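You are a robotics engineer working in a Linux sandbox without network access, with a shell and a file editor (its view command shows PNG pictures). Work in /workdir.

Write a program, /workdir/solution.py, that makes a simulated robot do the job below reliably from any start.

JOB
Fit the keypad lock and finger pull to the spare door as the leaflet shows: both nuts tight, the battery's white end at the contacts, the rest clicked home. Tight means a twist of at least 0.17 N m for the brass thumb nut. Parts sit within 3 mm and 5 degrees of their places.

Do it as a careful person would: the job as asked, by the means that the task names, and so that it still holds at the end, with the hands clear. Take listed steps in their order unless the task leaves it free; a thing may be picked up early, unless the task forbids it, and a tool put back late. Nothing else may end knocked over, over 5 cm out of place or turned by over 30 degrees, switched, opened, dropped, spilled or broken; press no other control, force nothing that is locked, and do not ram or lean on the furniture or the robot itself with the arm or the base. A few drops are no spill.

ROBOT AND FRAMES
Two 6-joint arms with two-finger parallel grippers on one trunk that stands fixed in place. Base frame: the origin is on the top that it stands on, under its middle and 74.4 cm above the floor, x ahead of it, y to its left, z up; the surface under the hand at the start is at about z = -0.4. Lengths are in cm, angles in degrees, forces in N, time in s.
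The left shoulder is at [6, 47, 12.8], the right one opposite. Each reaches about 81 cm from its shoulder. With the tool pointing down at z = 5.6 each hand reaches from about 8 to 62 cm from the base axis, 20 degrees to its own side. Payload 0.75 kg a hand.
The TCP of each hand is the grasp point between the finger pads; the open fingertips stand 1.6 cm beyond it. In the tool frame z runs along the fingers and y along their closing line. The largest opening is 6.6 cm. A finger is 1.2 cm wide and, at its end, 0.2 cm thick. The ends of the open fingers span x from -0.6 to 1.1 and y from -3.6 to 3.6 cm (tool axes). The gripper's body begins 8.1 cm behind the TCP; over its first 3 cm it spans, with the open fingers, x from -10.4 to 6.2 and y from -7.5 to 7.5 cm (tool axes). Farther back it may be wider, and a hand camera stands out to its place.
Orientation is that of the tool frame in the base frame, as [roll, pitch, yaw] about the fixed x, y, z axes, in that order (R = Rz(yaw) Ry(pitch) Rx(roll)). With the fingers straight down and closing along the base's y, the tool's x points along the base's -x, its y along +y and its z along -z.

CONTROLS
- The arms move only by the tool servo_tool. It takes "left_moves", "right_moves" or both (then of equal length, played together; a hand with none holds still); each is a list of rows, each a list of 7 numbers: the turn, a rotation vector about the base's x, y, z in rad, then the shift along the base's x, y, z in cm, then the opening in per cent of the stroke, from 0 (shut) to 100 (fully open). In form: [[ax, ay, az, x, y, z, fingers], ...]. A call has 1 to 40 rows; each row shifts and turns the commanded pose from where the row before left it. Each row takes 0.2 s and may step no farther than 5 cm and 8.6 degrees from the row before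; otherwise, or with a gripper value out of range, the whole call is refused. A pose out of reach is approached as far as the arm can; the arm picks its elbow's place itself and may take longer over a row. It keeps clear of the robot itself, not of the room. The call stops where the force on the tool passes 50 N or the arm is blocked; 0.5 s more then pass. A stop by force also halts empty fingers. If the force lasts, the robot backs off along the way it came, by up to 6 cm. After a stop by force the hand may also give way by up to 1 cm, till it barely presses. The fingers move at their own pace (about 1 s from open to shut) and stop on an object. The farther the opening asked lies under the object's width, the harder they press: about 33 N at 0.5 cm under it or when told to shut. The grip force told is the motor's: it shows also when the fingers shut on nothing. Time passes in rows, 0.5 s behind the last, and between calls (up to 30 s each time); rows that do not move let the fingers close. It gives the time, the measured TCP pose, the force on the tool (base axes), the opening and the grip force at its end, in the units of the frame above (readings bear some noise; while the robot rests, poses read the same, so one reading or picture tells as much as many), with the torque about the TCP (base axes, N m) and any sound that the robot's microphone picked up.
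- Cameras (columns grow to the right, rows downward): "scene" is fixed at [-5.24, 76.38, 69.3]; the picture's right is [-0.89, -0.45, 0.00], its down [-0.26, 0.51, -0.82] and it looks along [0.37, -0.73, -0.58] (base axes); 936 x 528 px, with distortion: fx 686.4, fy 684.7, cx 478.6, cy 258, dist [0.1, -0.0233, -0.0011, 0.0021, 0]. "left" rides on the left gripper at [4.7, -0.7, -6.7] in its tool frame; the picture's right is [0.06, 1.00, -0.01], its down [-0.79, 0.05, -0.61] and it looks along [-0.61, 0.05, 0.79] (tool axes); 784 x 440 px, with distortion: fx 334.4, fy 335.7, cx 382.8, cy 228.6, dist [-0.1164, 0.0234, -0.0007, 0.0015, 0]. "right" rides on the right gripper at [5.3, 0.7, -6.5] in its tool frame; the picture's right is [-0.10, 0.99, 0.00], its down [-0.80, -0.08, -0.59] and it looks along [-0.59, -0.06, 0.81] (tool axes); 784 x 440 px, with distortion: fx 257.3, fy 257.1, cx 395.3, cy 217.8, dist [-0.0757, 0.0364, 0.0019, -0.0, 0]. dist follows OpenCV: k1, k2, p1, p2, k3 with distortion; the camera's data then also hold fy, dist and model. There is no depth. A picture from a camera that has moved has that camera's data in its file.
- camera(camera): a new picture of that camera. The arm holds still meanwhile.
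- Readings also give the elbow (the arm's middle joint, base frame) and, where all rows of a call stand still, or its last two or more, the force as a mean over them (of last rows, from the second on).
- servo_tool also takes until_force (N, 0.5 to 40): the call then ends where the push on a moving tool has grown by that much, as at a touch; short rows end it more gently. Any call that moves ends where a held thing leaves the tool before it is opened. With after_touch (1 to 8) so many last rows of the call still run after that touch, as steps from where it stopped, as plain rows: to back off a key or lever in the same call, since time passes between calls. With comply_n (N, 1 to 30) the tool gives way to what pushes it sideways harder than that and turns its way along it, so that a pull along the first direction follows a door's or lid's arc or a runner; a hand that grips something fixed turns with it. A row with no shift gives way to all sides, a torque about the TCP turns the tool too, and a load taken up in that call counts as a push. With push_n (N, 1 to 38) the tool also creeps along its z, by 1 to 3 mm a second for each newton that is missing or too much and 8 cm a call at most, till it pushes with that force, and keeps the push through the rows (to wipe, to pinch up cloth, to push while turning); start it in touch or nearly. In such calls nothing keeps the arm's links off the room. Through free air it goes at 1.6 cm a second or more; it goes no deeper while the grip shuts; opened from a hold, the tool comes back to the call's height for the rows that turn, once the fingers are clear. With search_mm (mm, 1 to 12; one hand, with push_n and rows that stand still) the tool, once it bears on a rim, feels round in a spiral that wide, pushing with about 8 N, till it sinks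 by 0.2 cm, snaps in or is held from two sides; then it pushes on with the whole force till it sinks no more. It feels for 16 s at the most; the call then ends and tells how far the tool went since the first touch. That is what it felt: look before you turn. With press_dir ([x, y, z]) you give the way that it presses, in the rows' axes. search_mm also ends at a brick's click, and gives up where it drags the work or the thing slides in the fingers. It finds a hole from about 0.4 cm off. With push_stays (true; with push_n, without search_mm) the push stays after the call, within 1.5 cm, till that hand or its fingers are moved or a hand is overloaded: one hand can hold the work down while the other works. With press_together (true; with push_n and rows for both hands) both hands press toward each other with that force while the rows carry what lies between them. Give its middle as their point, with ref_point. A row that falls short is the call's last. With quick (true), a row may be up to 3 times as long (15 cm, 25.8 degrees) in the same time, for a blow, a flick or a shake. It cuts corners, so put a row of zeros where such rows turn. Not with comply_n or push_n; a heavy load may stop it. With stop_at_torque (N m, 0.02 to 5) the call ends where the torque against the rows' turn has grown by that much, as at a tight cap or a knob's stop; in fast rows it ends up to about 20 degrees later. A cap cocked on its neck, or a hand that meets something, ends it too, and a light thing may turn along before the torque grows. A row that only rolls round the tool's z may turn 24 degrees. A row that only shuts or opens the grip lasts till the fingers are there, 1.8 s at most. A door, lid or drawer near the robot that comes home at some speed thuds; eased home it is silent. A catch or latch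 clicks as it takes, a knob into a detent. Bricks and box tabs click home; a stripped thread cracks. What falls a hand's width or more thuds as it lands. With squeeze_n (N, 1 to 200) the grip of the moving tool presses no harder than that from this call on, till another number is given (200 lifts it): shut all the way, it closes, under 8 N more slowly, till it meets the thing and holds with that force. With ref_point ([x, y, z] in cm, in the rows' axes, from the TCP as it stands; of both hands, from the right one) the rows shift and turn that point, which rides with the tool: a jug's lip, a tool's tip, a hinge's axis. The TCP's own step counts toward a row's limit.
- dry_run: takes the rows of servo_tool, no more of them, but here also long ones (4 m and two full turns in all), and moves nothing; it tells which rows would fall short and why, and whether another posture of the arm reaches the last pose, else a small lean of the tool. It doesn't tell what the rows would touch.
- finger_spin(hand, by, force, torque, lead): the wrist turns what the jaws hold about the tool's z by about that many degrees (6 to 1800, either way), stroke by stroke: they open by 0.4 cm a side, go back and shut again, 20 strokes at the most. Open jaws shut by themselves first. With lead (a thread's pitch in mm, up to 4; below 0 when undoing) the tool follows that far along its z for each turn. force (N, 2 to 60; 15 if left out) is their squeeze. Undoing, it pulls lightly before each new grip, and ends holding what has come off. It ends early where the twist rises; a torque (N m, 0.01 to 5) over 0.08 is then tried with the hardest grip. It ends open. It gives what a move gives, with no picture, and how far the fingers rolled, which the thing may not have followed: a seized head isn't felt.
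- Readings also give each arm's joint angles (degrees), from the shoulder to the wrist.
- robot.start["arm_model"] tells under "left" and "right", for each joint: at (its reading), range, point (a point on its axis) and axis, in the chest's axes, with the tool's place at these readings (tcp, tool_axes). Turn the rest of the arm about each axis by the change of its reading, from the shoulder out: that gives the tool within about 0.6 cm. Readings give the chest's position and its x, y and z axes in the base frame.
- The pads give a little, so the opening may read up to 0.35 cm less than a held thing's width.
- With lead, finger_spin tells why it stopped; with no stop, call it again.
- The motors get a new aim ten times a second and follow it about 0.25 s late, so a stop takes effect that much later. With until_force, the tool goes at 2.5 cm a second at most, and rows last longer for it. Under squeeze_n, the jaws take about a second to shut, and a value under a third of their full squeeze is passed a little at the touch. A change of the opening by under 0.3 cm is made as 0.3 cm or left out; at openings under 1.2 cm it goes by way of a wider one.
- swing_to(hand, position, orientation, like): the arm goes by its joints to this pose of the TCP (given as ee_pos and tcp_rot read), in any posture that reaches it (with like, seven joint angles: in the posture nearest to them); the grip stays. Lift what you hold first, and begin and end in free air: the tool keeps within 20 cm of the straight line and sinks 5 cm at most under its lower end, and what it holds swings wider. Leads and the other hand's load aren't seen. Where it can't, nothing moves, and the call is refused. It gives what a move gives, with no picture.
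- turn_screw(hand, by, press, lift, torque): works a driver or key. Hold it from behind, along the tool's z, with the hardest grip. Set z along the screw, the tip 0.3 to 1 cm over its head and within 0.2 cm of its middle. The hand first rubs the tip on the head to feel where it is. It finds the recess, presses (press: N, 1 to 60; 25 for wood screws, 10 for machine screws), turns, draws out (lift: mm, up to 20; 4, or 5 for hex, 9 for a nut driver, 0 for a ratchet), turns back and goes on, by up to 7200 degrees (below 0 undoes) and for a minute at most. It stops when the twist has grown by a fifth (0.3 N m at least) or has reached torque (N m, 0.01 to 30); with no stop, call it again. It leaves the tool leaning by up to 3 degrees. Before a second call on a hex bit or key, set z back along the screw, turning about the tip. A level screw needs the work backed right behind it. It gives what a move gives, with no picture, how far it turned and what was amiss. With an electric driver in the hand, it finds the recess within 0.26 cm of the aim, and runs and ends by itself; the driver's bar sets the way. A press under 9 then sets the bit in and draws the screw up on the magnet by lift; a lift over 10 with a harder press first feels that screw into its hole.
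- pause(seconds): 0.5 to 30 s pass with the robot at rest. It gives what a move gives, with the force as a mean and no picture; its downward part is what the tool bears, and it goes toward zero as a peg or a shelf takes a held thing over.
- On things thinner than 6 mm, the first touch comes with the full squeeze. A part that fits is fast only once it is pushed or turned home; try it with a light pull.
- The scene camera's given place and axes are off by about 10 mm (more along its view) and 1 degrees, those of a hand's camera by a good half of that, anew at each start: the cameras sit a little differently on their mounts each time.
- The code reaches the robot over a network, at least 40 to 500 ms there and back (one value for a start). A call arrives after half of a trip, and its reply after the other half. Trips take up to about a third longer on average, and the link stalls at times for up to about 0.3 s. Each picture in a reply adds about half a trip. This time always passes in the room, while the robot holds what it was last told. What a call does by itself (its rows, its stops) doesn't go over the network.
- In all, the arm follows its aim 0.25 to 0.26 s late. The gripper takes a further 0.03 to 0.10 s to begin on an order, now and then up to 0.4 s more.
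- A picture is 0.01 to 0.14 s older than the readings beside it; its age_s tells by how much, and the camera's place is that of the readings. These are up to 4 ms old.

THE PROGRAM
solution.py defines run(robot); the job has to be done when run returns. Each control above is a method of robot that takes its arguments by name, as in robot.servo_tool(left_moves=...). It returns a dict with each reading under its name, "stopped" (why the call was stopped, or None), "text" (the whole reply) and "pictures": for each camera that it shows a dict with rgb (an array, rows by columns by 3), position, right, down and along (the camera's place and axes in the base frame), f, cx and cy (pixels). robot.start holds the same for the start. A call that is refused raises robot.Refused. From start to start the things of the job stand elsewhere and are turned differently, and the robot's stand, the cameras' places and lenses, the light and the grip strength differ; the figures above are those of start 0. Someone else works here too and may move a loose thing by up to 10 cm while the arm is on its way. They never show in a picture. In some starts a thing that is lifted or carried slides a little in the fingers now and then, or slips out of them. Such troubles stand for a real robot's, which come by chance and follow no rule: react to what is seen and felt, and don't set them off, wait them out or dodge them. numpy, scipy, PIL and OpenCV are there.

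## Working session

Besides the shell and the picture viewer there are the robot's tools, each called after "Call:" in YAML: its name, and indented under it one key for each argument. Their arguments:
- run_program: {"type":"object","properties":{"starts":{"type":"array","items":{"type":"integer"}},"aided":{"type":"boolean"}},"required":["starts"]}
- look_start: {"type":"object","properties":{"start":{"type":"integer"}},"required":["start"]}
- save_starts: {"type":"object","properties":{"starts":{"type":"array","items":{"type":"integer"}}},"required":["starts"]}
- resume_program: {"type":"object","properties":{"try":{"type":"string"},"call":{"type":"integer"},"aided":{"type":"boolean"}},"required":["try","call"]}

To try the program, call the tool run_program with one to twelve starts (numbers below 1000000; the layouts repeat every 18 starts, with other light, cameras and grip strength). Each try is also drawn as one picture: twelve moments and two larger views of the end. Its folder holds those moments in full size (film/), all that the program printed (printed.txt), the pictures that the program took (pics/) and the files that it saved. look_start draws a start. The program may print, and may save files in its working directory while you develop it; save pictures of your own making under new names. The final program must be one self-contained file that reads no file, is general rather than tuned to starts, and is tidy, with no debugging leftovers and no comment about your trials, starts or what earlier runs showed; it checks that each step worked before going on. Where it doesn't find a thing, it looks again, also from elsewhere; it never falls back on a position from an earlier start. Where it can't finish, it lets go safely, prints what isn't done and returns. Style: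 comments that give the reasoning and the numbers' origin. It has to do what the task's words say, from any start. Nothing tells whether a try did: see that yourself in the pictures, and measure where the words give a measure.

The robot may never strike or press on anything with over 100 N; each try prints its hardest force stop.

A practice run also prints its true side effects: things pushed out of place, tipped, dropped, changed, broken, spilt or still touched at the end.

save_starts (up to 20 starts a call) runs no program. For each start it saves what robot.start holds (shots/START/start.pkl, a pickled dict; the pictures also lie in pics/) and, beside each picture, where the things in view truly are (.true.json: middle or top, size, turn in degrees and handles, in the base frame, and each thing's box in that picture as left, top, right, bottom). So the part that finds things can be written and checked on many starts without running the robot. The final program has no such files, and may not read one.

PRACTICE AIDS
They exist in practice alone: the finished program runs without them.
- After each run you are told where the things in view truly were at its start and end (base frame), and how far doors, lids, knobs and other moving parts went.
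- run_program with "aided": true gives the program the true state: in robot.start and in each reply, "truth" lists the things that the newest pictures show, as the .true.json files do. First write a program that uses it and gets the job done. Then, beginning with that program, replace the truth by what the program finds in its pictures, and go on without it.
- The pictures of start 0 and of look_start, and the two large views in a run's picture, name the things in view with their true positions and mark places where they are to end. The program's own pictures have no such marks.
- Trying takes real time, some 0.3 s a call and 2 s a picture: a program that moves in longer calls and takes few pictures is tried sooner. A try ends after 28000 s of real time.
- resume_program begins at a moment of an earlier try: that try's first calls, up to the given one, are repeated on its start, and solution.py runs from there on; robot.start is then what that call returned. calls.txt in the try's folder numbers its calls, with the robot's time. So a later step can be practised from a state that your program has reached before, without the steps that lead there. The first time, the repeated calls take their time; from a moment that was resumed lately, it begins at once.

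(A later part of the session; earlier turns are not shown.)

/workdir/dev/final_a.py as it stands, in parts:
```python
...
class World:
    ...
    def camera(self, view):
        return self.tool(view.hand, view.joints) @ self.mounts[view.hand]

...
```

```bash
cd /workdir; cat src/g_hands.py
```

```text
# ------------------------------------------------------------------------------------------
# Handling: looking, travelling, taking and putting down.
# ------------------------------------------------------------------------------------------

PARK = (28, 38, 30, 0)
# For the left hand, mirrored for the right: x, y, z, turn, opening. Together these show the
# bench on that side and the door, and the fingers at several openings.
SURVEY = ((28, 38, 30, 0, 0), (42, 30, 30, 0, 0), (30, 26, 30, -60, STROKE), (26, 16, 28, -15, 4),
          (16, 24, 30, -40, STROKE), (2, 24, 30, 0, 2), (32, 38, 28, -90, 0), (24, 30, 30, 45, 0))
# How a thing may lie after a fall, as turns from upright in degrees.
FACES = [(0, 0, 0), (90, 0, 0), (-90, 0, 0), (180, 0, 0)]
LEANS = [(25, 0, 0), (-25, 0, 0), (0, 18, 0), (0, -18, 0), (55, 0, 0), (0, -90, 0)]
# Poses, in a thing's own frame, that show up to 0.85 of the same edges: end for end about the cover's
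# keys, the plate's frame or the battery's green, and off by a row of keys.
LOOKALIKES = {
    COVER: [at(8.2 * flip + 1.867 * rows, yaw=np.pi * flip)
            for flip in (0, 1) for rows in (-1, 0, 1) if flip or rows] + [at(yaw=np.pi)],
    PLATE: [at(2 * x, yaw=np.pi) for x in (0, Plate.FRAME_X)],
    BATTERY: [at(2 * x, yaw=np.pi) for x in (-0.175, -0.75)],
}
KIT = (COVER, PULL, PLATE, STAND, BATTERY, NUT, NUT, KNOB)  # the plainest to see come first


class Hands:
    def __init__(self, robot):
        self.world = World()
        self.arms = {hand: Arm(robot, self.world, hand) for hand in SIDE}
        self.fitted = []  # the spots of the parts that are on the door for good
        self.unproven = []  # where searches have ended since the fingers last got hold of a thing
        self.variants = {hand: cycle((0, 1, -1)) for hand in SIDE}
        _D.job = self  # dev

    def go_high(self, arm, x, y, z, turn):
        side = SIDE[arm.hand]
        self.travel(arm, at(x, y * side, z, turn * side * DEG) @ DOWN)

    def park(self, arm):
        if norm(arm.tool[:3, 3] * [1, SIDE[arm.hand], 1] - PARK[:3]) > 6:
            self.go_high(arm, *PARK)

    def make_way_for(self, arm):
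        """The arms do not keep clear of each other by themselves."""
        for other in self.arms.values():
            if other is not arm:
                self.park(other)

    def travel(self, arm, tool):
        """Up, across and down. It crosses as low as is clear, so a slipping part falls little."""
        toward = unit(SHOULDER[arm.hand] - tool[:3, 3])[:2]
        for _ in range(8):  # beyond the arm's length, a little nearer will do
            if self.world.joints(arm.hand, at(*-0.1 * toward) @ tool) is None:
                tool = at(*0.4 * toward) @ tool
        room, goal = Room(self.world), arm.joints(tool)
        points = hand_points(max(arm.opening, arm.width))
        if arm.held:
            points = np.vstack([points, place(arm.grip, shape_points(arm.held))])
        lowest = min(arm.tool[2, 3], tool[2, 3])
        inward = inverse(arm.hand, at(24, 26 * SIDE[arm.hand], 16, -45 * DEG * SIDE[arm.hand]) @ DOWN)
        error = arm.tool @ inv(arm.reading)
        best = -np.inf, None, None
        heights = np.arange(lowest, max(lowest, 20) + 1, 1.5)
        for stops, height in product(([goal], [inward, goal]), heights):
            course = [reading for start, end in zip([arm.q] + stops, stops)
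                      for reading in arm.course(start, end, height)]
            gap = min(room.gap(place(error @ reading, points)) for reading in course[1:-1])
            if gap > best[0] + 0.2:
                best = gap, height, course
            if gap > 2.5:
                break
        gap, height, course = best
        if gap < 1: LOG("   tight travel", gap, height)  # dev
        if gap < min(room.gap(place(at(z=height - arm.tool[2, 3]) @ arm.tool, points)), 0.5) - 0.5:
            raise Setback(f"the {arm.hand} hand has no free way to {tool[:3, 3].round()}")
        arm.rise(height - 0.5)
        # At the end of its reach the arm may stop a little short; the last line makes up for that.
        if arm.send([arm.reading] + course[1:]) and norm((arm.tool - tool)[:2, 3]) > 5:
            raise Setback(f"the {arm.hand} arm was stopped on its way")
        arm.aim = arm.reading
        if miss(tool, [1.5] * 3, 3 * DEG, arm.tool) > 1:
            arm.line(tool)

    def overview(self, arm):
        """Pictures of all that lies on this arm's side; each time from somewhat other places."""
        self.make_way_for(arm)
        views, variant = [], next(self.variants[arm.hand])
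        for x, y, z, turn, opening in SURVEY:
            self.go_high(arm, x, y, z - 3 * abs(variant), turn + 12 * variant)
            if abs(opening - arm.opening) > 0.1:
                arm.set_fingers(opening)
            views.append(arm.view())
        return views

    def survey(self):
        world, views = self.world, []
        world.mounts.clear()
        for arm in self.arms.values():
            self.park(arm)
        for hand, arm in self.arms.items():
            own = self.overview(arm)
            fit = find_mount([view for view in own if view.width > 1.5], arm.stated_mount)
            if fit.share < 0.6:
                raise Setback(f"the {hand} camera does not show its fingers")
            world.mounts[hand] = inv(fit.pose)
            for view in own:
                view.blot_fingers(world.mounts[hand])
            views += own
        if not world.find_door(views):
            raise Setback("the door was not found")
        LOG("door", world.door.value, world.bench.value[2], len(world.sightings))  # dev
        for shape in KIT:
            found = world.candidates(shape, views, world.bench.pose @ at(30), 52)
            found = [(support, T) for support, T in found if self.plausible(shape, T)]
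            for batch in found[:4], found[4:16]:  # a half hidden thing has little support
                rated = [(support, world.agreement(views, shape, T, rough(T)), T)
                         for support, T in batch]
                _, share, T = max(rated or [(0, 0, None)], key=lambda item: item[0] * (item[1] - 0.5))
                LOG(shape.name, share, T is not None and (T[:2, 3], TRUTH(shape, T)))  # dev
                if share > 0.65:
                    self.note(shape, world.bench, T)
                    break

    def note(self, shape, parent, T, height_doubt=0.02):
        """Enters a loose thing. The key is taken to be where its stand is, until it is fitted."""
        if shape is STAND and KEY not in [spot.shape for spot in self.fitted]:
            for key in self.loose(KEY):
                self.world.remove(key)
            self.note(KEY, parent, T @ at(z=Stand.KEY_FOOT))
        return self.world.add(shape, parent, T, (2, 2, height_doubt, 0.5))

    def loose(self, *shapes):
        return [spot for spot in self.world.present if spot.shape in shapes and spot not in self.fitted]

    def mates(self, shape):
        """The spots that are in the same place as this shape, and so do not hide or block it."""
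        return self.loose(KEY, STAND) if shape in (KEY, STAND) else []

    def plausible(self, shape, T, ignore=()):
        """Whether a thing could lie there: within reach, and neither in another nor on the leaflet."""
        room, middle = Room(self.world, ignore), place(T, [[0, 0, 2.7 if shape is KEY else 0.7]])
        return (min(norm(middle[0] - shoulder) for shoulder in SHOULDER.values()) < 76
                and middle[0, 0] > NEAR_END and room.trespass(middle) < 3.5
                and room.gap(middle) > 0 and can_stay(shape, T))

    def look(self, arm):
        """Takes a picture and learns from the held part, the door and the fitted parts in it."""
        world, view = self.world, arm.view()
        if arm.held:
            self.check_grip(arm, view)
        for spot in [world.door] + self.fitted:
            fit = world.sight(view, spot)
            if fit.share > 0.7 and fit.count > 15:
                world.record(view, spot, fit)
            if fit.count > 5 and fit.share < 0.8: LOG("   weak", spot.shape.name, fit.count, fit.share)  # dev
        world.solve(view)
        _D.views[-1]["camera"] = world.camera(view)  # dev
        return view

    def check_grip(self, arm, view):
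        """Measures how the part sits in the fingers: it may have slid, or tipped about their line.

        One picture tells little of its distance, so it is taken to have slid only up or down.
        """
        arm.check_hold()
        fresh = arm.first_grip is None
        taken = arm.grip if fresh else arm.first_grip
        slides = [0.05, 0.05, 0.08] if fresh else [0.02, 0.02, 0.2]
        doubt = np.r_[abs(taken[:3, :3].T) @ [1, 3, 6 if arm.held in (NUT, KNOB) else 1] * DEG,
                      abs((arm.tool @ taken)[:3, :3].T) @ slides]
        best = None
        for drop, tip in product((0, 0.4, 0.8, -0.4), (0, 8, -8)):
            start = at(z=-drop) @ arm.tool @ pose(rot([0, tip * DEG, 0]), UP) @ at(z=-1) @ taken
            fit = self.world.fit([view], arm.held, start, doubt, WIDE_REACHES[2:], arm.held)
            if best is None or fit.share > best.share + 0.08:
                best = fit
            if best.share > 0.85:
                break
        else:
            doubt = [0.07] * 3 + [0.15] * 3
            fit = self.world.fit([view], arm.held, arm.tool @ arm.grip, doubt, WIDE_REACHES, arm.held)
            best = fit if fit.share > best.share + 0.15 else best
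        grip = self.world.mounts[arm.hand] @ best.pose
        LOG("   grip", best.count, best.share, "change", TW(at(z=-1) @ grip @ inv(taken) @ at(z=1)))  # dev
        if best.share > 0.55:
            arm.grip = grip
            view.holding = [(arm.held, grip)]
        if fresh:
            arm.first_grip = arm.grip

    def spot_again(self, view, spot):
        """Seeks a loose thing where it was and, unless it is plainly there, farther round.

        Gives its new spot. A pose that is far from the old one has to fit clearly better.
        """
        world, shape = self.world, spot.shape
        mates, finds = [spot] + self.mates(shape), []
        centre = at(z=spot.guess[2] - spot.value[2]) @ spot.pose

        def consider(T, start, weight):
            fit = world.fit([view], shape, start, rough(T), own=spot)
            finds.append((fit.share >= 0.6 and fit.count >= 20, weight * fit.merit, fit, T))
            finds.sort(key=lambda find: find[:2])

        consider(centre, centre, 1)
        for radius, weight in ((2.5, 1), (13, 0.7)):
            for _, T in world.candidates(shape, [view], centre, radius, mates)[:4]:
                if self.plausible(shape, T, mates):
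                    T = named_like(shape, T, centre)
                    consider(T, T, weight)
            found, _, fit, T = finds[-1]
            if found and fit.share > 0.88:
                break
        for twin in LOOKALIKES.get(shape, ()):
            consider(T @ twin, world.camera(view) @ fit.pose @ twin, 0.7)
        found, _, fit, T = finds[-1]
        LOG("   again", shape.name, [(f.count, round(f.share, 2)) for _, _, f, _ in finds[::-1][:4]])  # dev
        if not found:
            self.lose(spot)
        world.remove(spot)
        spot = self.note(shape, spot.parent, T, spot.doubt[2])
        world.record(view, spot, fit)
        world.solve(view, 3)
        return spot

    def lose(self, spot, why="is no longer where it was"):
        self.world.remove(spot)
        self.world.lost[spot.shape] = spot.pose
        raise Setback(f"the {spot.shape.name} {why}")

    def nearer_arm(self, point):
        return min(self.arms.values(), key=lambda arm: norm(point - SHOULDER[arm.hand]))

    def views_of(self, point, distance):
        """Pictures of a place from up to three sides."""
        arm = self.nearer_arm(point)
        self.make_way_for(arm)
        arm.opening = STROKE
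        x, y, _ = point - SHOULDER[arm.hand]
        views = []
        for turn in (-70, 0, 70):
            with suppress(Setback):  # a side that cannot be reached is done without
                tool = at(*point, np.arctan2(y, x) + turn * DEG) @ DOWN
                views.append(self.lookout(arm, tool, distance))
        return views

    def levels(self, point, radius):
        """The heights that a thing could be lying at round this point."""
        door = self.world.door.pose
        from_middle = abs(place(inv(door), point)[:2] - Door.leaf.mean(0))
        beyond = float(max(from_middle - np.ptp(Door.leaf, axis=0) / 2))
        heights = [self.world.bench.pose[2, 3]] * (beyond > -radius) + [door[2, 3]] * (beyond < radius)
        tops = [spot.pose[2, 3] + spot.shape.TOP for spot in self.fitted
                if spot.shape in (PLATE, COVER) and norm(spot.pose[:2, 3] - point[:2]) < radius + 8]
        return heights + tops[-1:]

    def guesses(self, shape, views, point, radius, tips):
        """Likely poses of a thing on any level, tipped by any of these turns; the best first."""
        found, mates = [], self.mates(shape)
        in_slot = [self.world.door.pose[2, 3] - 1] * (shape is PULL and radius < 10)
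        for height, tip in product(self.levels(point, radius) + in_slot, tips):
            foot = Stand.KEY_FOOT if shape is KEY and not any(tip) else 0
            centre = at(*point[:2], height + foot) @ resting(shape, rot(np.multiply(tip, DEG)))
            if can_stay(shape, centre):
                each = self.world.candidates(shape, views, centre, radius, mates)[:30]
                found += [(support, T) for support, T in each if self.plausible(shape, T, mates)][:2]
        return [T for _, T in sorted(found, key=lambda item: -item[0])]

    def leads(self, shape, last):
        """Places worth a close look: where the thing was last, then what ever wider views show."""
        if last is not None:
            point = np.r_[last[:2, 3], max(self.levels(last[:3, 3], 1))]
            yield point
            wide = self.guesses(shape, self.views_of(point, 22), point, 18, FACES)
            yield from apart([T[:3, 3] for T in wide], 2)
        for arm in self.arms.values():
            middle = np.array([28, 20 * SIDE[arm.hand], 0])
            wide = self.guesses(shape, self.overview(arm), middle, 40, FACES[:2])
            yield from apart([T[:3, 3] for T in wide], 3)

    def examine(self, shape, point):
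        """Looks closely round a point. Gives the likeliest pose of the thing, and how well it fits."""
        world, mates = self.world, self.mates(shape)
        views, found = self.views_of(point, 9 + 0.7 * radius_of(shape)), [(0, at(*point))]
        for start in self.guesses(shape, views, point, 7, FACES + LEANS)[:16]:
            fit = world.fit(views, shape, start, [0.15] * 3 + [0.7] * 3, WIDE_REACHES[:-2])
            T = world.camera(views[0]) @ fit.pose
            lying = self.settled(shape, T)
            foot = at(z=-Stand.KEY_FOOT * (shape is KEY and tilt_of(T) < 10 * DEG)) @ lying
            gap = Room(world, mates).gap(place(foot, shape_points(shape)))
            if self.plausible(shape, T, mates) and abs(gap) < 0.75:  # it has to rest on something
                found.append((world.agreement(views, shape, T, [DEG] * 3 + [0.15] * 3), lying))
        LOG("   search", shape.name, point, sorted({(round(s * 100), round(tilt_of(T) / DEG)) for s, T in found[1:]})[::-1][:6])  # dev
        share, T = max(found, key=lambda item: item[0] + credit(shape, item[1]))
        return share, world.turned_by_colour(views, T) if shape is BATTERY and share else T

    def settled(self, shape, T):
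        """A thing that is seen nearly flat on one of its faces, or nearly on a surface, is just so."""
        face = max([*T[:3, :3].T, *-T[:3, :3].T], key=lambda axis: axis[2])
        if face[2] > np.cos(5 * DEG):
            T = pose(rot(np.cross(face, UP)) @ T[:3, :3], T[:3, 3])
        drop = min((level - underside(shape, T) for level in self.levels(T[:3, 3], 9)), key=abs)
        return at(z=drop) @ T if abs(drop) < 0.45 else T

    def search(self, shape):
        """Finds a thing that has fallen, was moved or was never seen, however it lies."""
        world, finds = self.world, []
        last = world.lost.get(shape)
        for point in self.leads(shape, last):
            share, T = self.examine(shape, point)
            if share > 0.55 and norm(T[:2, 3] - point[:2]) > 4:
                share, T = self.examine(shape, T[:3, 3])
            # By chance up to 0.7 of a small thing's edges agree: so the place has to be likely too.
            away = 15 if last is None else min(norm((T - last)[:2, 3]), 15)
            repeats = min(sum(norm(T[:2, 3] - other) < 4 for other in self.unproven), 3)
            if share > (0.7 if last is None else 0.58):
                finds.append((share - 0.008 * away - 0.05 * repeats, T))
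                if finds[-1][0] > 0.67:
                    break
        if not finds:
            raise Impasse(f"the {shape.name} was not found")
        _, T = max(finds, key=lambda find: find[0])
        if last is not None and max(tilt_of(T), tilt_of(last)) < 20 * DEG:
            T = named_like(shape, T, last)
        LOG("   found", T[:3, 3], TRUTH(shape, T))  # dev
        self.unproven.append(T[:2, 3])
        world.lost.pop(shape, None)
        on_door = underside(shape, T) > world.door.pose[2, 3] - 2.5
        return self.note(shape, world.door if on_door else world.bench, T, 0.1)

    def locate(self, shape):
        if shape is KEY and STAND in self.world.lost:
            self.search(STAND)
        spots = self.loose(shape)
        return spots[-1] if spots and shape not in self.world.lost else self.search(shape)

    def lookout(self, arm, tool, distance):
        """Goes back from this pose along the camera's line of sight, or as near that as it can."""
        room, tool = Room(self.world), levelled(tool @ DOWN) @ DOWN
        margins, turns = ((0, 1.3), (3, 0.7)), (0, 30, -30, 60, -60, 120, -120, 180)
        for (leave, spare), turn, lean, back in product(margins, turns, (0, 10, 20, 30), (0.45, 0.2, 0)):
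            T = (tool @ at(yaw=turn * DEG) @ pose(rot([0, -lean * DEG, 0]), 0)
                 @ at(back * distance, 0, -distance))
            hand = place(T, hand_points(STROKE))
            if (length_left(arm.hand, T) > spare and strain(arm.hand, T) < np.inf
                    and room.gap(hand) > 1.5 and room.trespass(hand) <= leave and arm.can_reach(T)):
                self.travel(arm, T)
                return self.look(arm)
        raise Setback(f"there is no room to look at {tool[:3, 3].round()}")

    def take(self, arm, spot, grasp):
        """Takes hold of a thing whose spot was just checked."""
        world, shape = self.world, spot.shape
        room = Room(world, [spot])
        # Hover with the tips just over the thing, or as much higher as the run-up needs.
        hover = 1.2 if shape is PLATE and grasp.width > 1 else 2.2
        hover += 2 * (shape is COVER and tilt_of(spot.pose) > FALLEN)  # held deep, and at a slant
        points = hand_points(grasp.opening)
        while hover < 6:
            q = arm.joints(spot.pose @ grasp.tool @ at(z=-hover))
            if min(room.gap(place(world.tool(arm.hand, q + share * RUN_UP), points))
                   for share in (0, 0.25, 0.5, 1)) > 0.6:
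                break
            hover += 0.7
        arm.opening = grasp.opening
        self.travel(arm, spot.pose @ grasp.tool @ at(z=-hover - 1.5))
        for tolerance in (0.4, 0.1, 0.1):
            goal = spot.pose @ grasp.tool @ at(z=-hover)
            miss_of = partial(miss, goal, [tolerance, 1.5 * tolerance, 0.5], 1.5 * DEG)
            if miss_of(arm.tool) < 1:
                break
            arm.settle(goal, miss_of, 5)
            view = self.look(arm)
            fit = world.sight(view, spot, WIDE_REACHES[2:])
            LOG("   hover", fit.count, fit.share, TW(inv(spot.pose) @ world.camera(view) @ fit.pose))  # dev
            if fit.share < 0.55:
                raise Setback(f"the {shape.name} is not under the hand")
            world.record(view, spot, fit)
            world.solve(view)
        goal = spot.pose @ grasp.tool
        arm.advance(goal)
        LOG("   at grasp", TW(inv(goal) @ arm.tool), arm.force, TRUTH(shape, spot.pose))  # dev
        if miss(goal, [0.9, 0.9, 0.8 if grasp.width else 1.5], 5 * DEG, arm.tool) > 1:
            arm.shift(-goal[:3, 2] * (hover + 3))
            raise Setback(f"the fingers did not get round the {shape.name}")
        arm.set_fingers(0)
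        LOG("   shut", arm.width, TW(inv(goal) @ arm.tool), arm.force)  # dev
        # The pads centre the thing between them, and square it to them.
        off = to_twist(inv(goal) @ arm.tool) * [0, 1, shape in (NUT, KNOB), 1, 0, 1]
        grip, width = inv(grasp.tool @ from_twist(off)), grasp.width
        if tilt_of(spot.pose) > FALLEN and arm.width < width - 0.4:
            grip, width = flat_to_pads(shape, grip)
        if width and not -0.5 < arm.width - width < 0.45:
            arm.set_fingers(grasp.opening)
            arm.shift(-goal[:3, 2] * (hover + 3))
            self.lose(spot, "was missed by the fingers")
        self.unproven = []
        arm.held, arm.held_width, arm.grip, arm.first_grip = shape, arm.width, grip, None
        for taken in [spot] + (self.loose(KEY) if shape is STAND else []):
            world.remove(taken)
        self.look(arm)

    def let_go(self, arm, spare=1.0):
        arm.held = None
        arm.set_fingers(min(arm.width + spare, STROKE))
        arm.shift(-arm.tool[:3, 2] * 2)
        arm.rise(arm.tool[2, 3] + 2.5)

    def put(self, arm, parent, T):
        """Sets the held thing down at about this pose. What will topple is sought anew."""
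        shape = arm.held
        self.travel(arm, at(z=3) @ T @ inv(arm.grip))
        self.look(arm)
        goal = at(z=0.7) @ T @ inv(arm.grip)
        arm.settle(goal, partial(miss, goal, [0.4, 0.4, 0.4], 1.5 * DEG), 3)
        arm.sink((arm.tool @ arm.grip)[2, 3] - T[2, 3], 0.15)
        rest = arm.tool @ arm.grip
        LOG("   put", TW(inv(T) @ rest), tilt_of(T) / DEG, arm.force)  # dev
        if tilt_of(T) < 5 * DEG and shape is not KEY:
            self.note(shape, parent, at(*rest[:2, 3], T[2, 3], yaw_of(rest)))
        else:
            self.world.lost[shape] = rest
        arm.relax()
        self.let_go(arm, 1.4 if abs(arm.tool[2, 1]) < 0.3 else 0.5)


def rough(T):
    """The doubt, in a thing's own axes, of a first find: sure are only its height and its tilt."""
    axes = abs(T[:3, :3].T)
    return np.r_[axes @ [0.5 * DEG, 0.5 * DEG, 0.2], axes @ [0.4, 0.4, 0.15]]


def can_stay(shape, T):
    """The plate is too flat to stay on an edge, and on edge any straight line would pass for it."""
    return shape is not PLATE or tilt_of(T) < 30 * DEG


def credit(shape, T):
    """What speaks for a pose besides its edges: things mostly lie flat on a face, and upright.

    Upside down the cover is a bare outline, which fits the upright one as well.
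    """
    flat, upright = abs(T[2, :3]).max() > np.cos(DEG), tilt_of(T) < 30 * DEG
    return 0.05 * flat + upright * (0.1 if shape is COVER else 0.02)


def flat_to_pads(shape, grip):
    """The grip on a thing that lay aslant, once the pads have turned it flat to them, and its width."""
    face = max([*grip[:3, :3].T, *-grip[:3, :3].T], key=lambda axis: axis[1])
    grip = pose(rot(unit(np.cross(face, [0, 1, 0])) * np.arccos(min(face[1], 1))), 0) @ grip
    across = place(grip, shape_points(shape))[:, 1]
    return at(y=-across.min() - np.ptp(across) / 2) @ grip, np.ptp(across)


def named_like(shape, T, other):
    """Of the turns in which a thing at T looks the same, the one nearest to another pose."""
    turn = yaw_of(other) - yaw_of(T)
    return T @ at(yaw=turn - (wrap(turn, shape.period) if shape.period else 0))


def apart(points, count):
    """The first few of these points that lie well away from each other."""
    out = []
    for point in points:
        if all(norm(point[:2] - other[:2]) > 5 for other in out):
            out.append(point)
    return out[:count]


def miss(goal, shift, turn, T):
    """How far a pose is from the goal, as a multiple of the tolerances along and about its axes."""
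    twist = to_twist(inv(goal) @ T)
    return max(norm(twist[3:] / shift), abs(twist[:3] / turn).max())
```

```bash
cd /workdir; cat runs/041_start125/printed.txt; wc -l runs/041_start125/calls.txt; ls runs/041_start125/pics | wc -l; cat dev/rp.py; cat dev/calls.py
```

```text
Trying again: the thumb nut did not come tight.
Trying again: the thumb nut did not come tight.
Trying again: the thumb nut did not come tight.
Trying again: the thumb nut did not come tight.
Trying again: the thumb nut did not come tight.
Trying again: the thumb nut did not come tight.
Trying again: the thumb nut did not come tight.
Trying again: the thumb nut did not come tight.
Trying again: the thumb nut did not come tight.
Trying again: the thumb nut did not come tight.
Trying again: the thumb nut did not come tight.
Trying again: the thumb nut did not come tight.
Stopping: the thumb nut did not come tight.
Not done: near nut, far nut, battery, keypad cover, knob, key, key stand back in its place.
662 runs/041_start125/calls.txt
104
# rp.py run n n n ... : raw pictures of a final-build run
import cv2,sys,glob,numpy as np
run=sys.argv[1]; sc=float(sys.argv[2]); L=[]
al={int(f.split('/')[-1].split('_')[0]):f for f in glob.glob(f'/workdir/runs/{run}/pics/*.png')}
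for n in sys.argv[3:]:
    k=max(x for x in al if x<=int(n)); im=cv2.rotate(cv2.imread(al[k]),cv2.ROTATE_180); cv2.putText(im,str(k),(2,20),0,.7,(0,255,255),2); L.append(cv2.resize(im,None,fx=sc,fy=sc,interpolation=3))
c=3 if sc<.7 else 2
while len(L)%c: L.append(L[0]*0)
cv2.imwrite('/workdir/dev/m.jpg',np.vstack([np.hstack(L[i:i+c]) for i in range(0,len(L),c)]))
import pickle,sys,numpy as np
np.set_printoptions(precision=2,suppress=True,linewidth=200)
d=pickle.load(open(f'/workdir/runs/{sys.argv[1]}/dev.pkl','rb'))
for n,name,a,r in d['log']:
    if int(sys.argv[2])<=n<=int(sys.argv[3]) and name=='servo_tool':
        h='left' if 'left_moves' in a else 'right'; m=np.array(a[h+'_moves'])
        print(n,h[0],len(m),'cmd',m[:,3:6].sum(0),np.degrees(m[:,:3].sum(0)).round(1),'pos',r[h+'_ee_pos'],'F',r[h+'_wrist_force'],r[h+'_gripper_width'],*([r[h+'_joint angles']] if len(sys.argv)>4 else []),(r['stopped'] or '')[:50])
```

View /workdir/runs/041_start125/film.png

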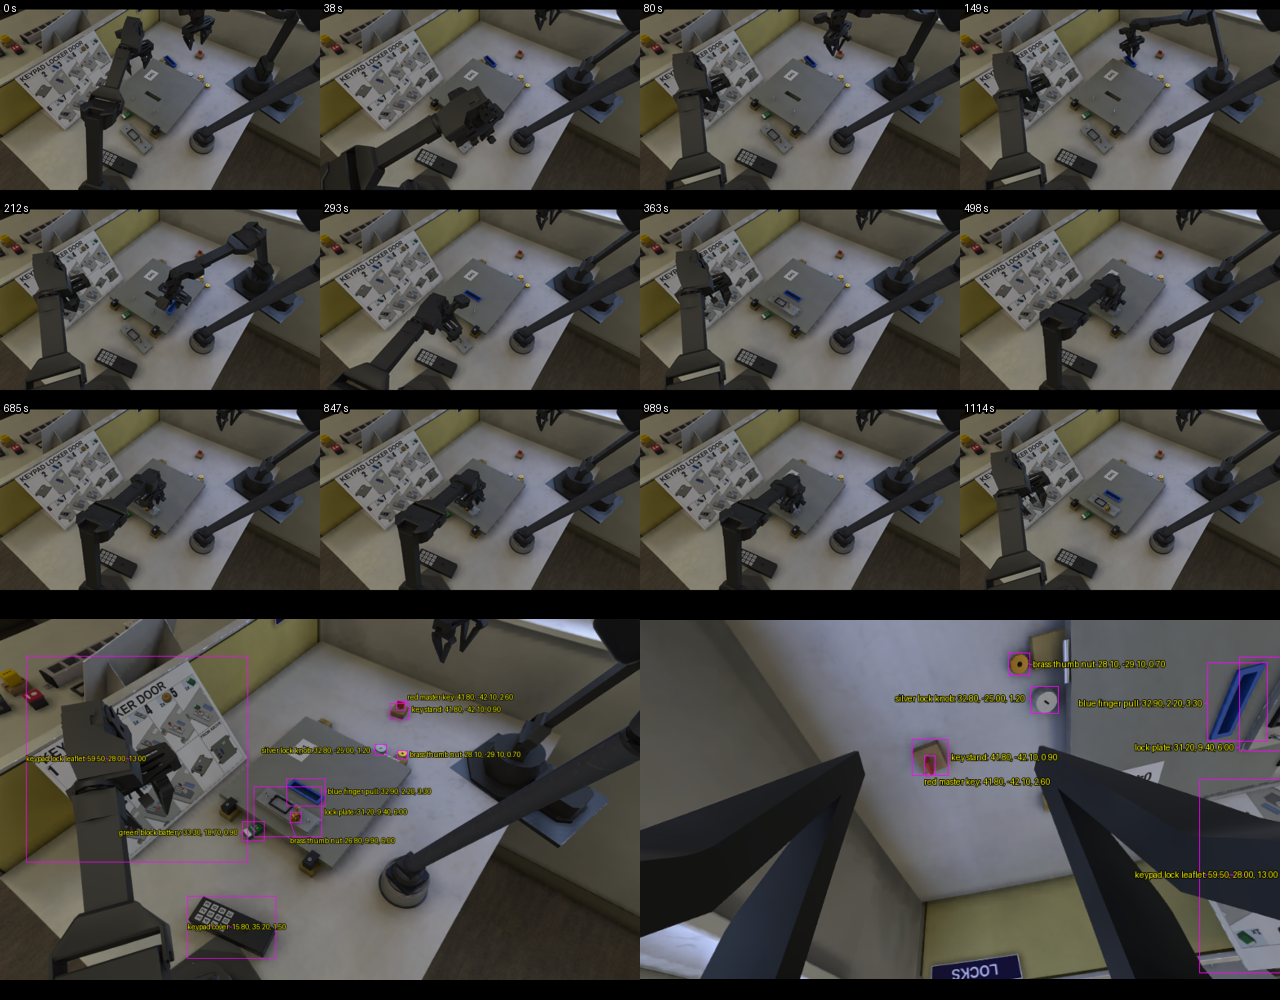

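```bash
cd /workdir; ls runs/041_start125/pics | tail -12; head -5 runs/041_start125/calls.txt | cut -c1-250; grep -n "camera" runs/041_start125/calls.txt | tail -8 | cut -c1-200
```

```text
282_right.json
282_right.png
288_right.json
288_right.png
293_right.json
293_right.png
302_right.json
302_right.png
311_right.json
311_right.png
316_right.json
316_right.png
1 3.4 s servo_tool
2 6.1 s servo_tool
3 7.3 s servo_tool
4 9.1 s servo_tool
5 10.2 s pause
238:238 374.9 s camera
241:241 379.2 s camera
247:247 385.5 s camera
253:253 396.8 s camera
257:257 403.8 s camera
266:266 412.8 s camera
275:275 422.6 s camera
279:279 427.1 s camera
```

```bash
cd /workdir; cat src/e_motion.py
```

```text
# ------------------------------------------------------------------------------------------
# Moving. Rows are relative and friction holds each joint up to a degree off its aim, so every
# move starts from the reading and is checked by the reading. Poses here are the tool's true ones.
# ------------------------------------------------------------------------------------------

STROKE = 6.6
# A joint that is nudged sticks and then jumps; one that comes the same way each time, slowing
# down, stops alike to a tenth of a degree. The run-up is about twice each joint's dead band.
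RUN_UP = np.array([2.0, -4.0, -3.0, 1.8, 1.8, 2.2]) * DEG
RUN_UP_COURSE = (0.5, 1, 1, 0.6, 0.38, 0.25, 0.17, 0.1, 0.05, 0, 0)
STIFFNESS = np.array([65, 238, 238, 73, 72, 20]) * 100.0  # N cm for each rad off a joint's aim


class Setback(Exception):
    """A step went wrong, and is worth another try."""


class Impasse(Exception):
    """The job cannot go on."""


class Arm:
    def __init__(self, robot, world, hand):
        self.robot, self.world, self.hand = robot, world, hand
        self.opening = STROKE
        # The shape in the fingers, its width, and its pose in the tool's frame: now and as taken.
        self.held = self.held_width = self.grip = self.first_grip = None
        self.fits = False  # whether that part can be fitted as it is held
        self.read(robot.start)
        self.aim = self.reading  # the commanded pose, reckoned since the hand was last free
        picture = robot.start["pictures"].get(hand) or robot.camera(camera=hand)["pictures"][hand]
        axes = np.column_stack([picture["right"], picture["down"], picture["along"]])
        self.stated_mount = inv(self.reading) @ pose(rot(rotvec(axes)), picture["position"])

    def read(self, reply):
        hand, self.reply = self.hand, reply
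        turn = Rotation.from_euler("xyz", reply[hand + "_tcp_rot"], degrees=True).as_matrix()
        self.width = reply[hand + "_gripper_width"]
        for sound in re.findall("snap|pop", str(reply.get("heard"))):
            self.world.clicked = sound == "snap"  # a catch that lets go again pops
            if sound == "pop":
                print("A catch has let go.")
        self.force = np.array(reply.get(hand + "_mean force", reply[hand + "_wrist_force"]))
        # Joints and pose come rounded; taken together they are finer than either.
        q = np.delete(reply[hand + "_joint angles"], 2) * DEG
        miss = to_twist(inv(forward(hand, q)[0]) @ pose(turn, reply[hand + "_ee_pos"]))
        grain = np.array([0.03 * DEG] * 3 + [0.008] * 3)
        table = np.vstack([jacobian(hand, q) / grain[:, None], np.eye(6) / (0.05 * DEG)])
        self.q = q + np.linalg.lstsq(table, np.r_[miss / grain, np.zeros(6)], rcond=None)[0]
        self.reading = forward(hand, self.q)[0]
        self.twist = -self.reading[:3, 2] @ reply[hand + "_moment"]  # against turning clockwise

    @property
    def tool(self):
        return self.world.tool(self.hand, self.q)

    def joints(self, tool):
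        q = self.world.joints(self.hand, tool)
        if q is None:
            raise Setback(f"the {self.hand} arm cannot reach {tool[:3, 3].round()}")
        return q

    def rows(self, poses, longest=(8 * DEG, 4.5)):
        opening = float(np.clip(100 * self.opening / STROKE, 0, 100))
        rows = []
        for before, after in zip(poses, poses[1:]):
            step = np.r_[rotvec(after[:3, :3] @ before[:3, :3].T), after[:3, 3] - before[:3, 3]]
            parts = int(max(norm(step.reshape(2, 3)) / longest)) + 1
            rows += [[*(step / parts).tolist(), opening]] * parts
        return rows

    def can_reach(self, tool):
        """Asks the robot whether its own body leaves room for this pose and for a run-up to it."""
        goal = self.world.joints(self.hand, tool)
        if goal is None:
            return False
        poses = self.course(self.q, goal + RUN_UP, 0)[::-5][::-1][1:]
        poses += [forward(self.hand, goal + share * RUN_UP)[0] for share in (1, -0.2)]
        rows = self.rows([self.reading] + poses, (np.pi, 100))
        text = self.robot.dry_run(**{self.hand + "_moves": rows})["text"]
        short = re.findall(r"\d+", text.partition("(")[0])
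        return "robot's body" not in text or int(short[-1]) < len(rows) - 1

    def send(self, poses, **options):
        """Shifts the arm's aim as from each of these readings to the next. Tells why it stopped."""
        rows = self.rows(poses)
        self.aim = pose(poses[-1][:3, :3] @ poses[0][:3, :3].T @ self.aim[:3, :3],
                        self.aim[:3, 3] + poses[-1][:3, 3] - poses[0][:3, 3])
        for first in range(0, len(rows), 40):
            moves = {self.hand + "_moves": rows[first:first + 40]}
            self.read(self.robot.servo_tool(**moves, **options))
            why = self.reply["stopped"] or ("out of reach" in self.reply["text"] and "out of reach")
            if why:
                self.aim = self.reading
            self.check_hold()
            if why:
                return why
        return None

    def check_hold(self):
        """The opening tells when a part has turned in the fingers, or has fallen out of them."""
        if self.held and abs(self.width - self.held_width) > 0.3:
            self.read(self.robot.pause(seconds=1.5))
            LOG("   SLIP", self.held.name, self.held_width, self.width, (self.tool @ self.grip)[:3, 3])  # dev
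            shape, self.held_width, self.fits = self.held, self.width, False
            if self.width < (3.0 if shape is STAND else 0.35):  # the stand's key may stay behind
                self.held = None
                self.world.lost[shape] = self.tool @ self.grip
            raise Setback(f"the {shape.name} has slipped")

    def move_freely(self, poses):
        why = self.send(poses)
        self.aim = self.reading
        if why:
            raise Setback(f"the {self.hand} arm was stopped: {why}")

    def relax(self):
        """Takes the aim back to where the hand is, so that it no longer presses."""
        self.send([self.aim, self.reading, self.reading])

    def press(self, point, forces):
        """Bears on a point of the tool with these forces in turn.

        An aim that merely lies deeper would also push outward, half as hard; so each joint is
        wound up by just the torque that the force needs.
        """
        local = np.array(forces) @ self.tool[:3, :3]
        torques = np.c_[np.cross(point, local), local] @ jacobian(self.hand, self.q)
        return self.send([self.aim] + [forward(self.hand, q)[0] for q in self.q + torques / STIFFNESS])

    def set_fingers(self, opening, **options):
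        self.opening = opening
        self.send([self.reading] * 3, **options)

    def shift(self, by, step=0.5, **options):
        count = int(norm(np.array(by)) / step) + 1
        return self.send([at(*np.array(by) * share) for share in np.linspace(0, 1, count + 1)],
                         **options)

    def sink(self, free, more):
        """Goes down by a distance that is free, and then by up to so much more, as long as it can.

        It rests on something once it presses with 10 N and its aim lies 0.4 cm under it; friction
        alone could give either of these, depending on the posture, but not both.
        """
        end = self.reading[2, 3] - free - more
        self.shift([0, 0, -free - 0.2], 0.2)
        for _ in range(20):
            lag = self.reading[2, 3] - self.aim[2, 3]
            if self.reading[2, 3] < end or lag > (0.4 if self.force[2] > 10 else 1.1):
                break
            self.shift([0, 0, -0.2], 0.15)

    def advance(self, tool):
        """Goes on till level with this pose, in ever shorter steps, or till it meets something."""
        for _ in range(8):
            way = (tool - self.tool)[:3, 3]
            ahead = way @ tool[:3, 2]
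            if ahead < 0.1:
                break
            self.shift(0.3 * way + tool[:3, 2] * max(0.4 * ahead, 0.13), 0.35)
            if self.force[2] > 16:  # more than friction shows as
                self.shift([0, 0, 0.25])
                break

    def turn(self, by, shift=(0, 0, 0), **options):
        shares = np.linspace(0, 1, int(norm(by) / (7 * DEG)) + 2)
        poses = [pose(rot(by * share), np.multiply(shift, share)) for share in shares]
        return self.send(poses, **options)

    def line(self, tool, step=1.5):
        goal = forward(self.hand, self.joints(tool))[0]
        twist = to_twist(inv(self.reading) @ goal)
        count = int(max(norm(twist[3:]), norm(twist[:3]) / (4 * DEG)) / step) + 1
        self.move_freely([self.reading @ from_twist(twist * share)
                          for share in np.linspace(0, 1, count + 1)])

    def within_reach(self, reading, spare):
        """The same pose, drawn in toward the shoulder till so much of the arm's length is left."""
        wrist = reading[:3, 3] - HAND * reading[:3, 2] - SHOULDER[self.hand]
        excess = norm(wrist[:2]) - np.sqrt(max((ARM_LENGTH - spare)**2 - wrist[2]**2, 1))
        return at(*(-max(excess, 0) * unit(wrist[:2]))) @ reading

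    def rise(self, height, step=1.0):
        """Straight up until the TCP is at least at this height."""
        for _ in range(5):
            missing = height - self.tool[2, 3]
            if missing < 0.1:
                return
            lifts = np.linspace(0, missing + 0.8, int(missing / step) + 3)
            self.send([self.within_reach(at(z=lift) @ self.reading, 0.4) for lift in lifts])
        raise Setback(f"the {self.hand} hand is held down")

    def course(self, start, end, height):
        """Readings from one posture to another by the joints, with the TCP no lower than height."""
        ends = [forward(self.hand, q)[0] for q in (start, end)]
        count = int(max(norm(ends[1][:3, 3] - ends[0][:3, 3]) / 2.5,
                        abs(end - start).max() / (6 * DEG))) + 3
        heights = [max(height, self.world.tool(self.hand, q)[2, 3]) for q in (start, end)]
        out = []
        for share in (1 - np.cos(np.linspace(0, np.pi, count + 1))) / 2:
            q = start + share * (end - start)
            lift = np.interp(share, (0, 1), heights) - self.world.tool(self.hand, q)[2, 3]
            # On the way the aim runs up to a centimetre ahead, and it too must stay within reach.
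            spare = np.interp(share, (0, 0.1, 0.9, 1), (0.4, 1.5, 1.5, 0.4))
            out.append(self.within_reach(at(z=lift) @ forward(self.hand, q)[0], spare))
        return out

    def settle(self, tool, miss_of, tries):
        """Repeats a run-up from above until miss_of(the tool's pose) is under 1; tells that miss."""
        goal = self.joints(tool)
        run_up = RUN_UP * [1, 1, -1 if goal[2] < 25 * DEG else 1, 1, 1, 1]  # keep the elbow bent
        aim, biases = self.q, []
        for _ in range(tries):
            # The first landing tells what to allow for; later ones are averaged against scatter.
            before, aim = aim, goal - (np.mean(biases[1:] or biases, axis=0) if biases else 0)
            course = [before] + [aim + run_up * share for share in RUN_UP_COURSE]
            self.move_freely([forward(self.hand, q)[0] for q in course])
            biases.append(self.q - aim)
            if miss_of(self.tool) < 1:
                break
        LOG("   settle", len(biases), round(miss_of(self.tool), 2))  # dev
        return miss_of(self.tool)

    def view(self):
        self.read(self.robot.pause(seconds=0.5))  # the joints creep a little after a move
        picture = self.robot.camera(camera=self.hand)["pictures"][self.hand]
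        holding = [(self.held, self.grip)] if self.held else []
        view = View(self.hand, picture, self.q, self.width, holding)
        if self.hand in self.world.mounts:
            view.blot_fingers(self.world.mounts[self.hand])
        VIEW(view)  # dev
        return view
```

```bash
cd /workdir; ls runs/041_start125/pics/*.png | xargs -n1 basename | tail -22 | tr '\n' ' '; python dev/rp.py 041_start125 1.0 288 293 302 311 316 282; sed -n 290,345p runs/041_start125/calls.txt | tr '\n' ';'
```

```text
171_right.png 176_right.png 194_right.png 198_right.png 206_left.png 210_left.png 213_left.png 220_left.png 225_left.png 230_left.png 246_left.png 256_left.png 260_left.png 267_right.png 272_right.png 275_right.png 282_right.png 288_right.png 293_right.png 302_right.png 311_right.png 316_right.png 290 455.2 s servo_tool;291 456.4 s servo_tool;292 459.2 s servo_tool;293 461.0 s servo_tool;294 463.8 s servo_tool;295 465.0 s servo_tool;296 467.8 s servo_tool;297 471.0 s servo_tool;298 472.4 s servo_tool;299 473.2 s servo_tool;300 476.3 s servo_tool;301 477.7 s servo_tool;302 478.9 s servo_tool;303 482.2 s servo_tool;304 483.6 s servo_tool;305 484.6 s servo_tool;306 487.5 s servo_tool;307 488.9 s servo_tool;308 489.7 s servo_tool;309 492.9 s servo_tool;310 494.3 s servo_tool;311 495.3 s servo_tool;312 498.4 s servo_tool;313 499.9 s servo_tool;314 500.9 s servo_tool;315 502.3 s servo_tool;316 503.7 s servo_tool;317 504.7 s servo_tool;318 507.4 s servo_tool;319 508.6 s servo_tool;320 509.6 s servo_tool;321 510.7 s servo_tool;322 512.3 s servo_tool;323 513.3 s servo_tool;324 516.1 s servo_tool;325 518.9 s servo_tool;326 521.0 s servo_tool;327 522.8 s servo_tool;328 525.9 s servo_tool;329 527.3 s servo_tool;330 528.2 s servo_tool;331 531.3 s servo_tool;332 532.9 s servo_tool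;333 533.9 s servo_tool;334 537.1 s servo_tool;335 538.5 s servo_tool;336 539.6 s servo_tool;337 542.7 s servo_tool;338 544.1 s servo_tool;339 544.9 s servo_tool;340 547.8 s servo_tool;341 549.4 s servo_tool;342 550.2 s servo_tool;343 553.5 s servo_tool;344 555.5 s servo_tool;345 556.6 s servo_tool;
```

View /workdir/dev/m.jpg

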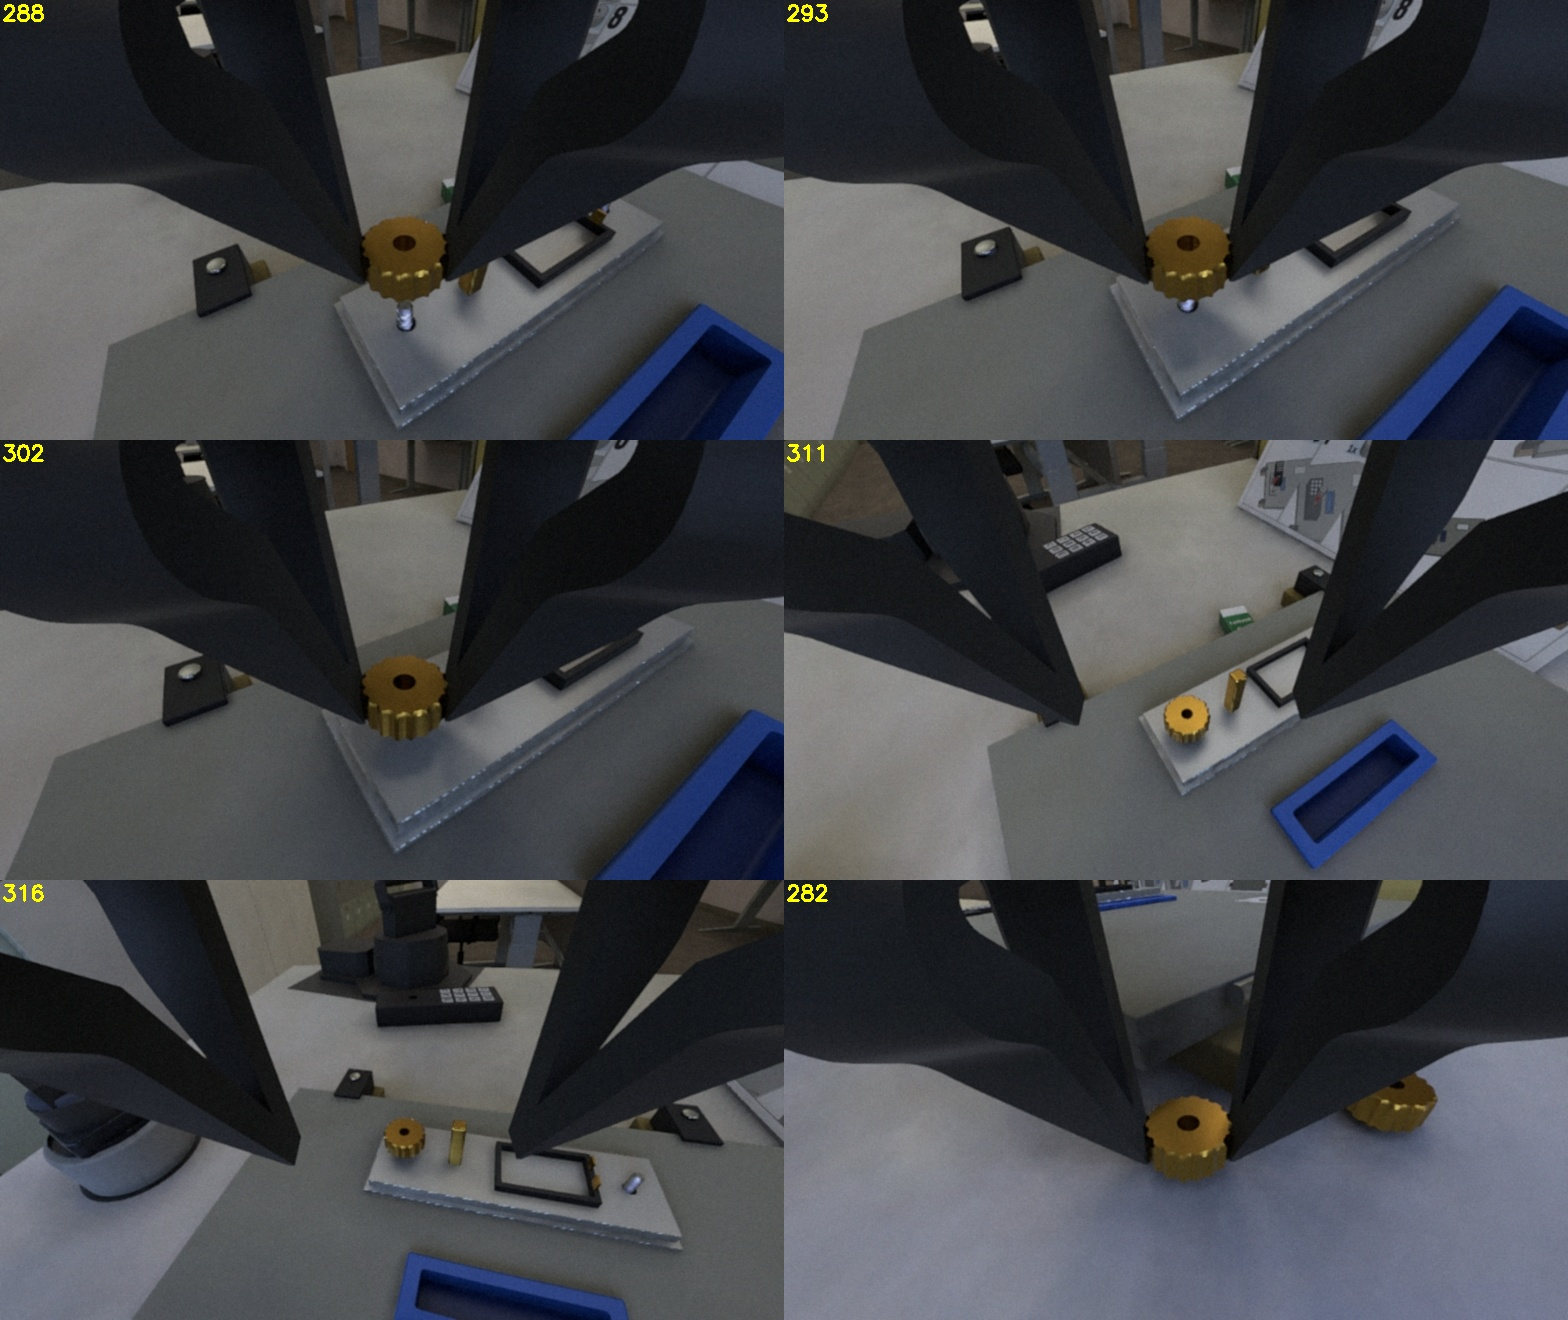

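```bash
cd /workdir; sed -n 272,298p runs/041_start125/calls.txt | tr '\n' ';'; ls runs/041_start125/film; cat > solution.py <<'EOF'
def run(robot):
    for t in robot.camera(camera="scene").get("truth", []):
        if "nut" in str(t.get("name", t)):
            print(t)
    robot.camera(camera="left")
    print(robot.start["left_ee_pos"], robot.start["right_ee_pos"], robot.start["left_gripper_width"])
EOF
```

```text
272 419.8 s servo_tool;273 421.4 s servo_tool;274 422.5 s pause;275 422.6 s camera;276 423.0 s dry_run;277 425.8 s servo_tool;278 426.9 s pause;279 427.1 s camera;280 433.4 s servo_tool;281 434.4 s servo_tool;282 435.9 s servo_tool;283 439.9 s servo_tool;284 440.9 s servo_tool;285 443.8 s servo_tool;286 446.6 s servo_tool;287 448.6 s servo_tool;288 450.5 s servo_tool;289 452.4 s servo_tool;290 455.2 s servo_tool;291 456.4 s servo_tool;292 459.2 s servo_tool;293 461.0 s servo_tool;294 463.8 s servo_tool;295 465.0 s servo_tool;296 467.8 s servo_tool;297 471.0 s servo_tool;298 472.4 s servo_tool;00_0s.png
01_38s.png
02_80s.png
03_149s.png
04_212s.png
05_293s.png
06_363s.png
07_498s.png
08_685s.png
09_847s.png
10_989s.png
11_1114s.png
```

Call:
resume_program:
  try: "041_start125"
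  call: 290
  aided: true

```text
start 125: the program ran to its end; ended at 456 s after 2 calls; force stops 0; side effects: lock nut1 is still touched; picture: runs/042_start125/film.png
truly, at the start (base frame, cm): lock plate middle [20.5, 22.0, 2.2], turned -84.0 degrees; blue finger pull middle [49.2, -24.0, 1.0], turned 83.0 degrees; brass thumb nut middle [28.1, -29.1, 0.7], turned 39.0 degrees; brass thumb nut middle [21.4, -27.1, 0.7], turned -126.0 degrees; green block battery middle [33.3, 18.7, 0.9], turned -1.0 degrees; keypad cover middle [15.8, 35.2, 1.5], turned -63.0 degrees; silver lock knob middle [32.8, -25.0, 1.2], turned 148.0 degrees; red master key middle [41.8, -42.1, 2.6], turned 110.0 degrees; keypad lock leaflet middle [59.5, 28.0, 13.0], turned -75.0 degrees; key stand middle [41.8, -42.1, 0.9], turned -70.0 degrees
truly, at the end (base frame, cm): lock plate middle [31.1, 9.4, 6.0], turned -76.0 degrees; blue finger pull middle [32.9, 2.2, 3.3], turned 104.0 degrees; brass thumb nut middle [28.1, -29.1, 0.7], turned 39.0 degrees; brass thumb nut middle [24.7, 7.9, 6.3], turned 171.0 degrees; green block battery middle [33.3, 18.7, 0.9], turned -1.0 degrees; keypad cover middle [15.8, 35.2, 1.5], turned -63.0 degrees; silver lock knob middle [32.8, -25.0, 1.2], turned 148.0 degrees; red master key middle [41.8, -42.1, 2.6], turned 110.0 degrees; key stand middle [41.8, -42.1, 0.9], turned -70.0 degrees; keypad lock leaflet middle [59.5, 28.0, 13.0], turned -75.0 degrees
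{'name': 'brass thumb nut', 'centre': [28.1, -29.1, 0.7], 'size': [2.5, 2.5, 1.4], 'yaw': 39.0, 'tilt': 0, 'foot_top_z': [0.0, 1.4]}
{'name': 'brass thumb nut', 'centre': [24.7, 7.9, 6.3], 'size': [2.5, 2.5, 1.4], 'yaw': 171.0, 'tilt': 1, 'foot_top_z': [5.5, 7.0]}
[25.07, 8.18, 6.72] [27.96, -38.36, 30.19] 2.37
```

```bash
cd /workdir; cp dev/final_a.py solution.py
```

```text
(no output)
```

```bash
cd /workdir; cat > solution.py <<'EOF'
def run(robot):
    print(robot.start["text"][:900])
    for t in robot.camera(camera="left").get("truth", []):
        if "nut" in str(t.get("name", t)):
            print(t)
EOF
cp solution.py dev/peek.py
```

```text
(no output)
```

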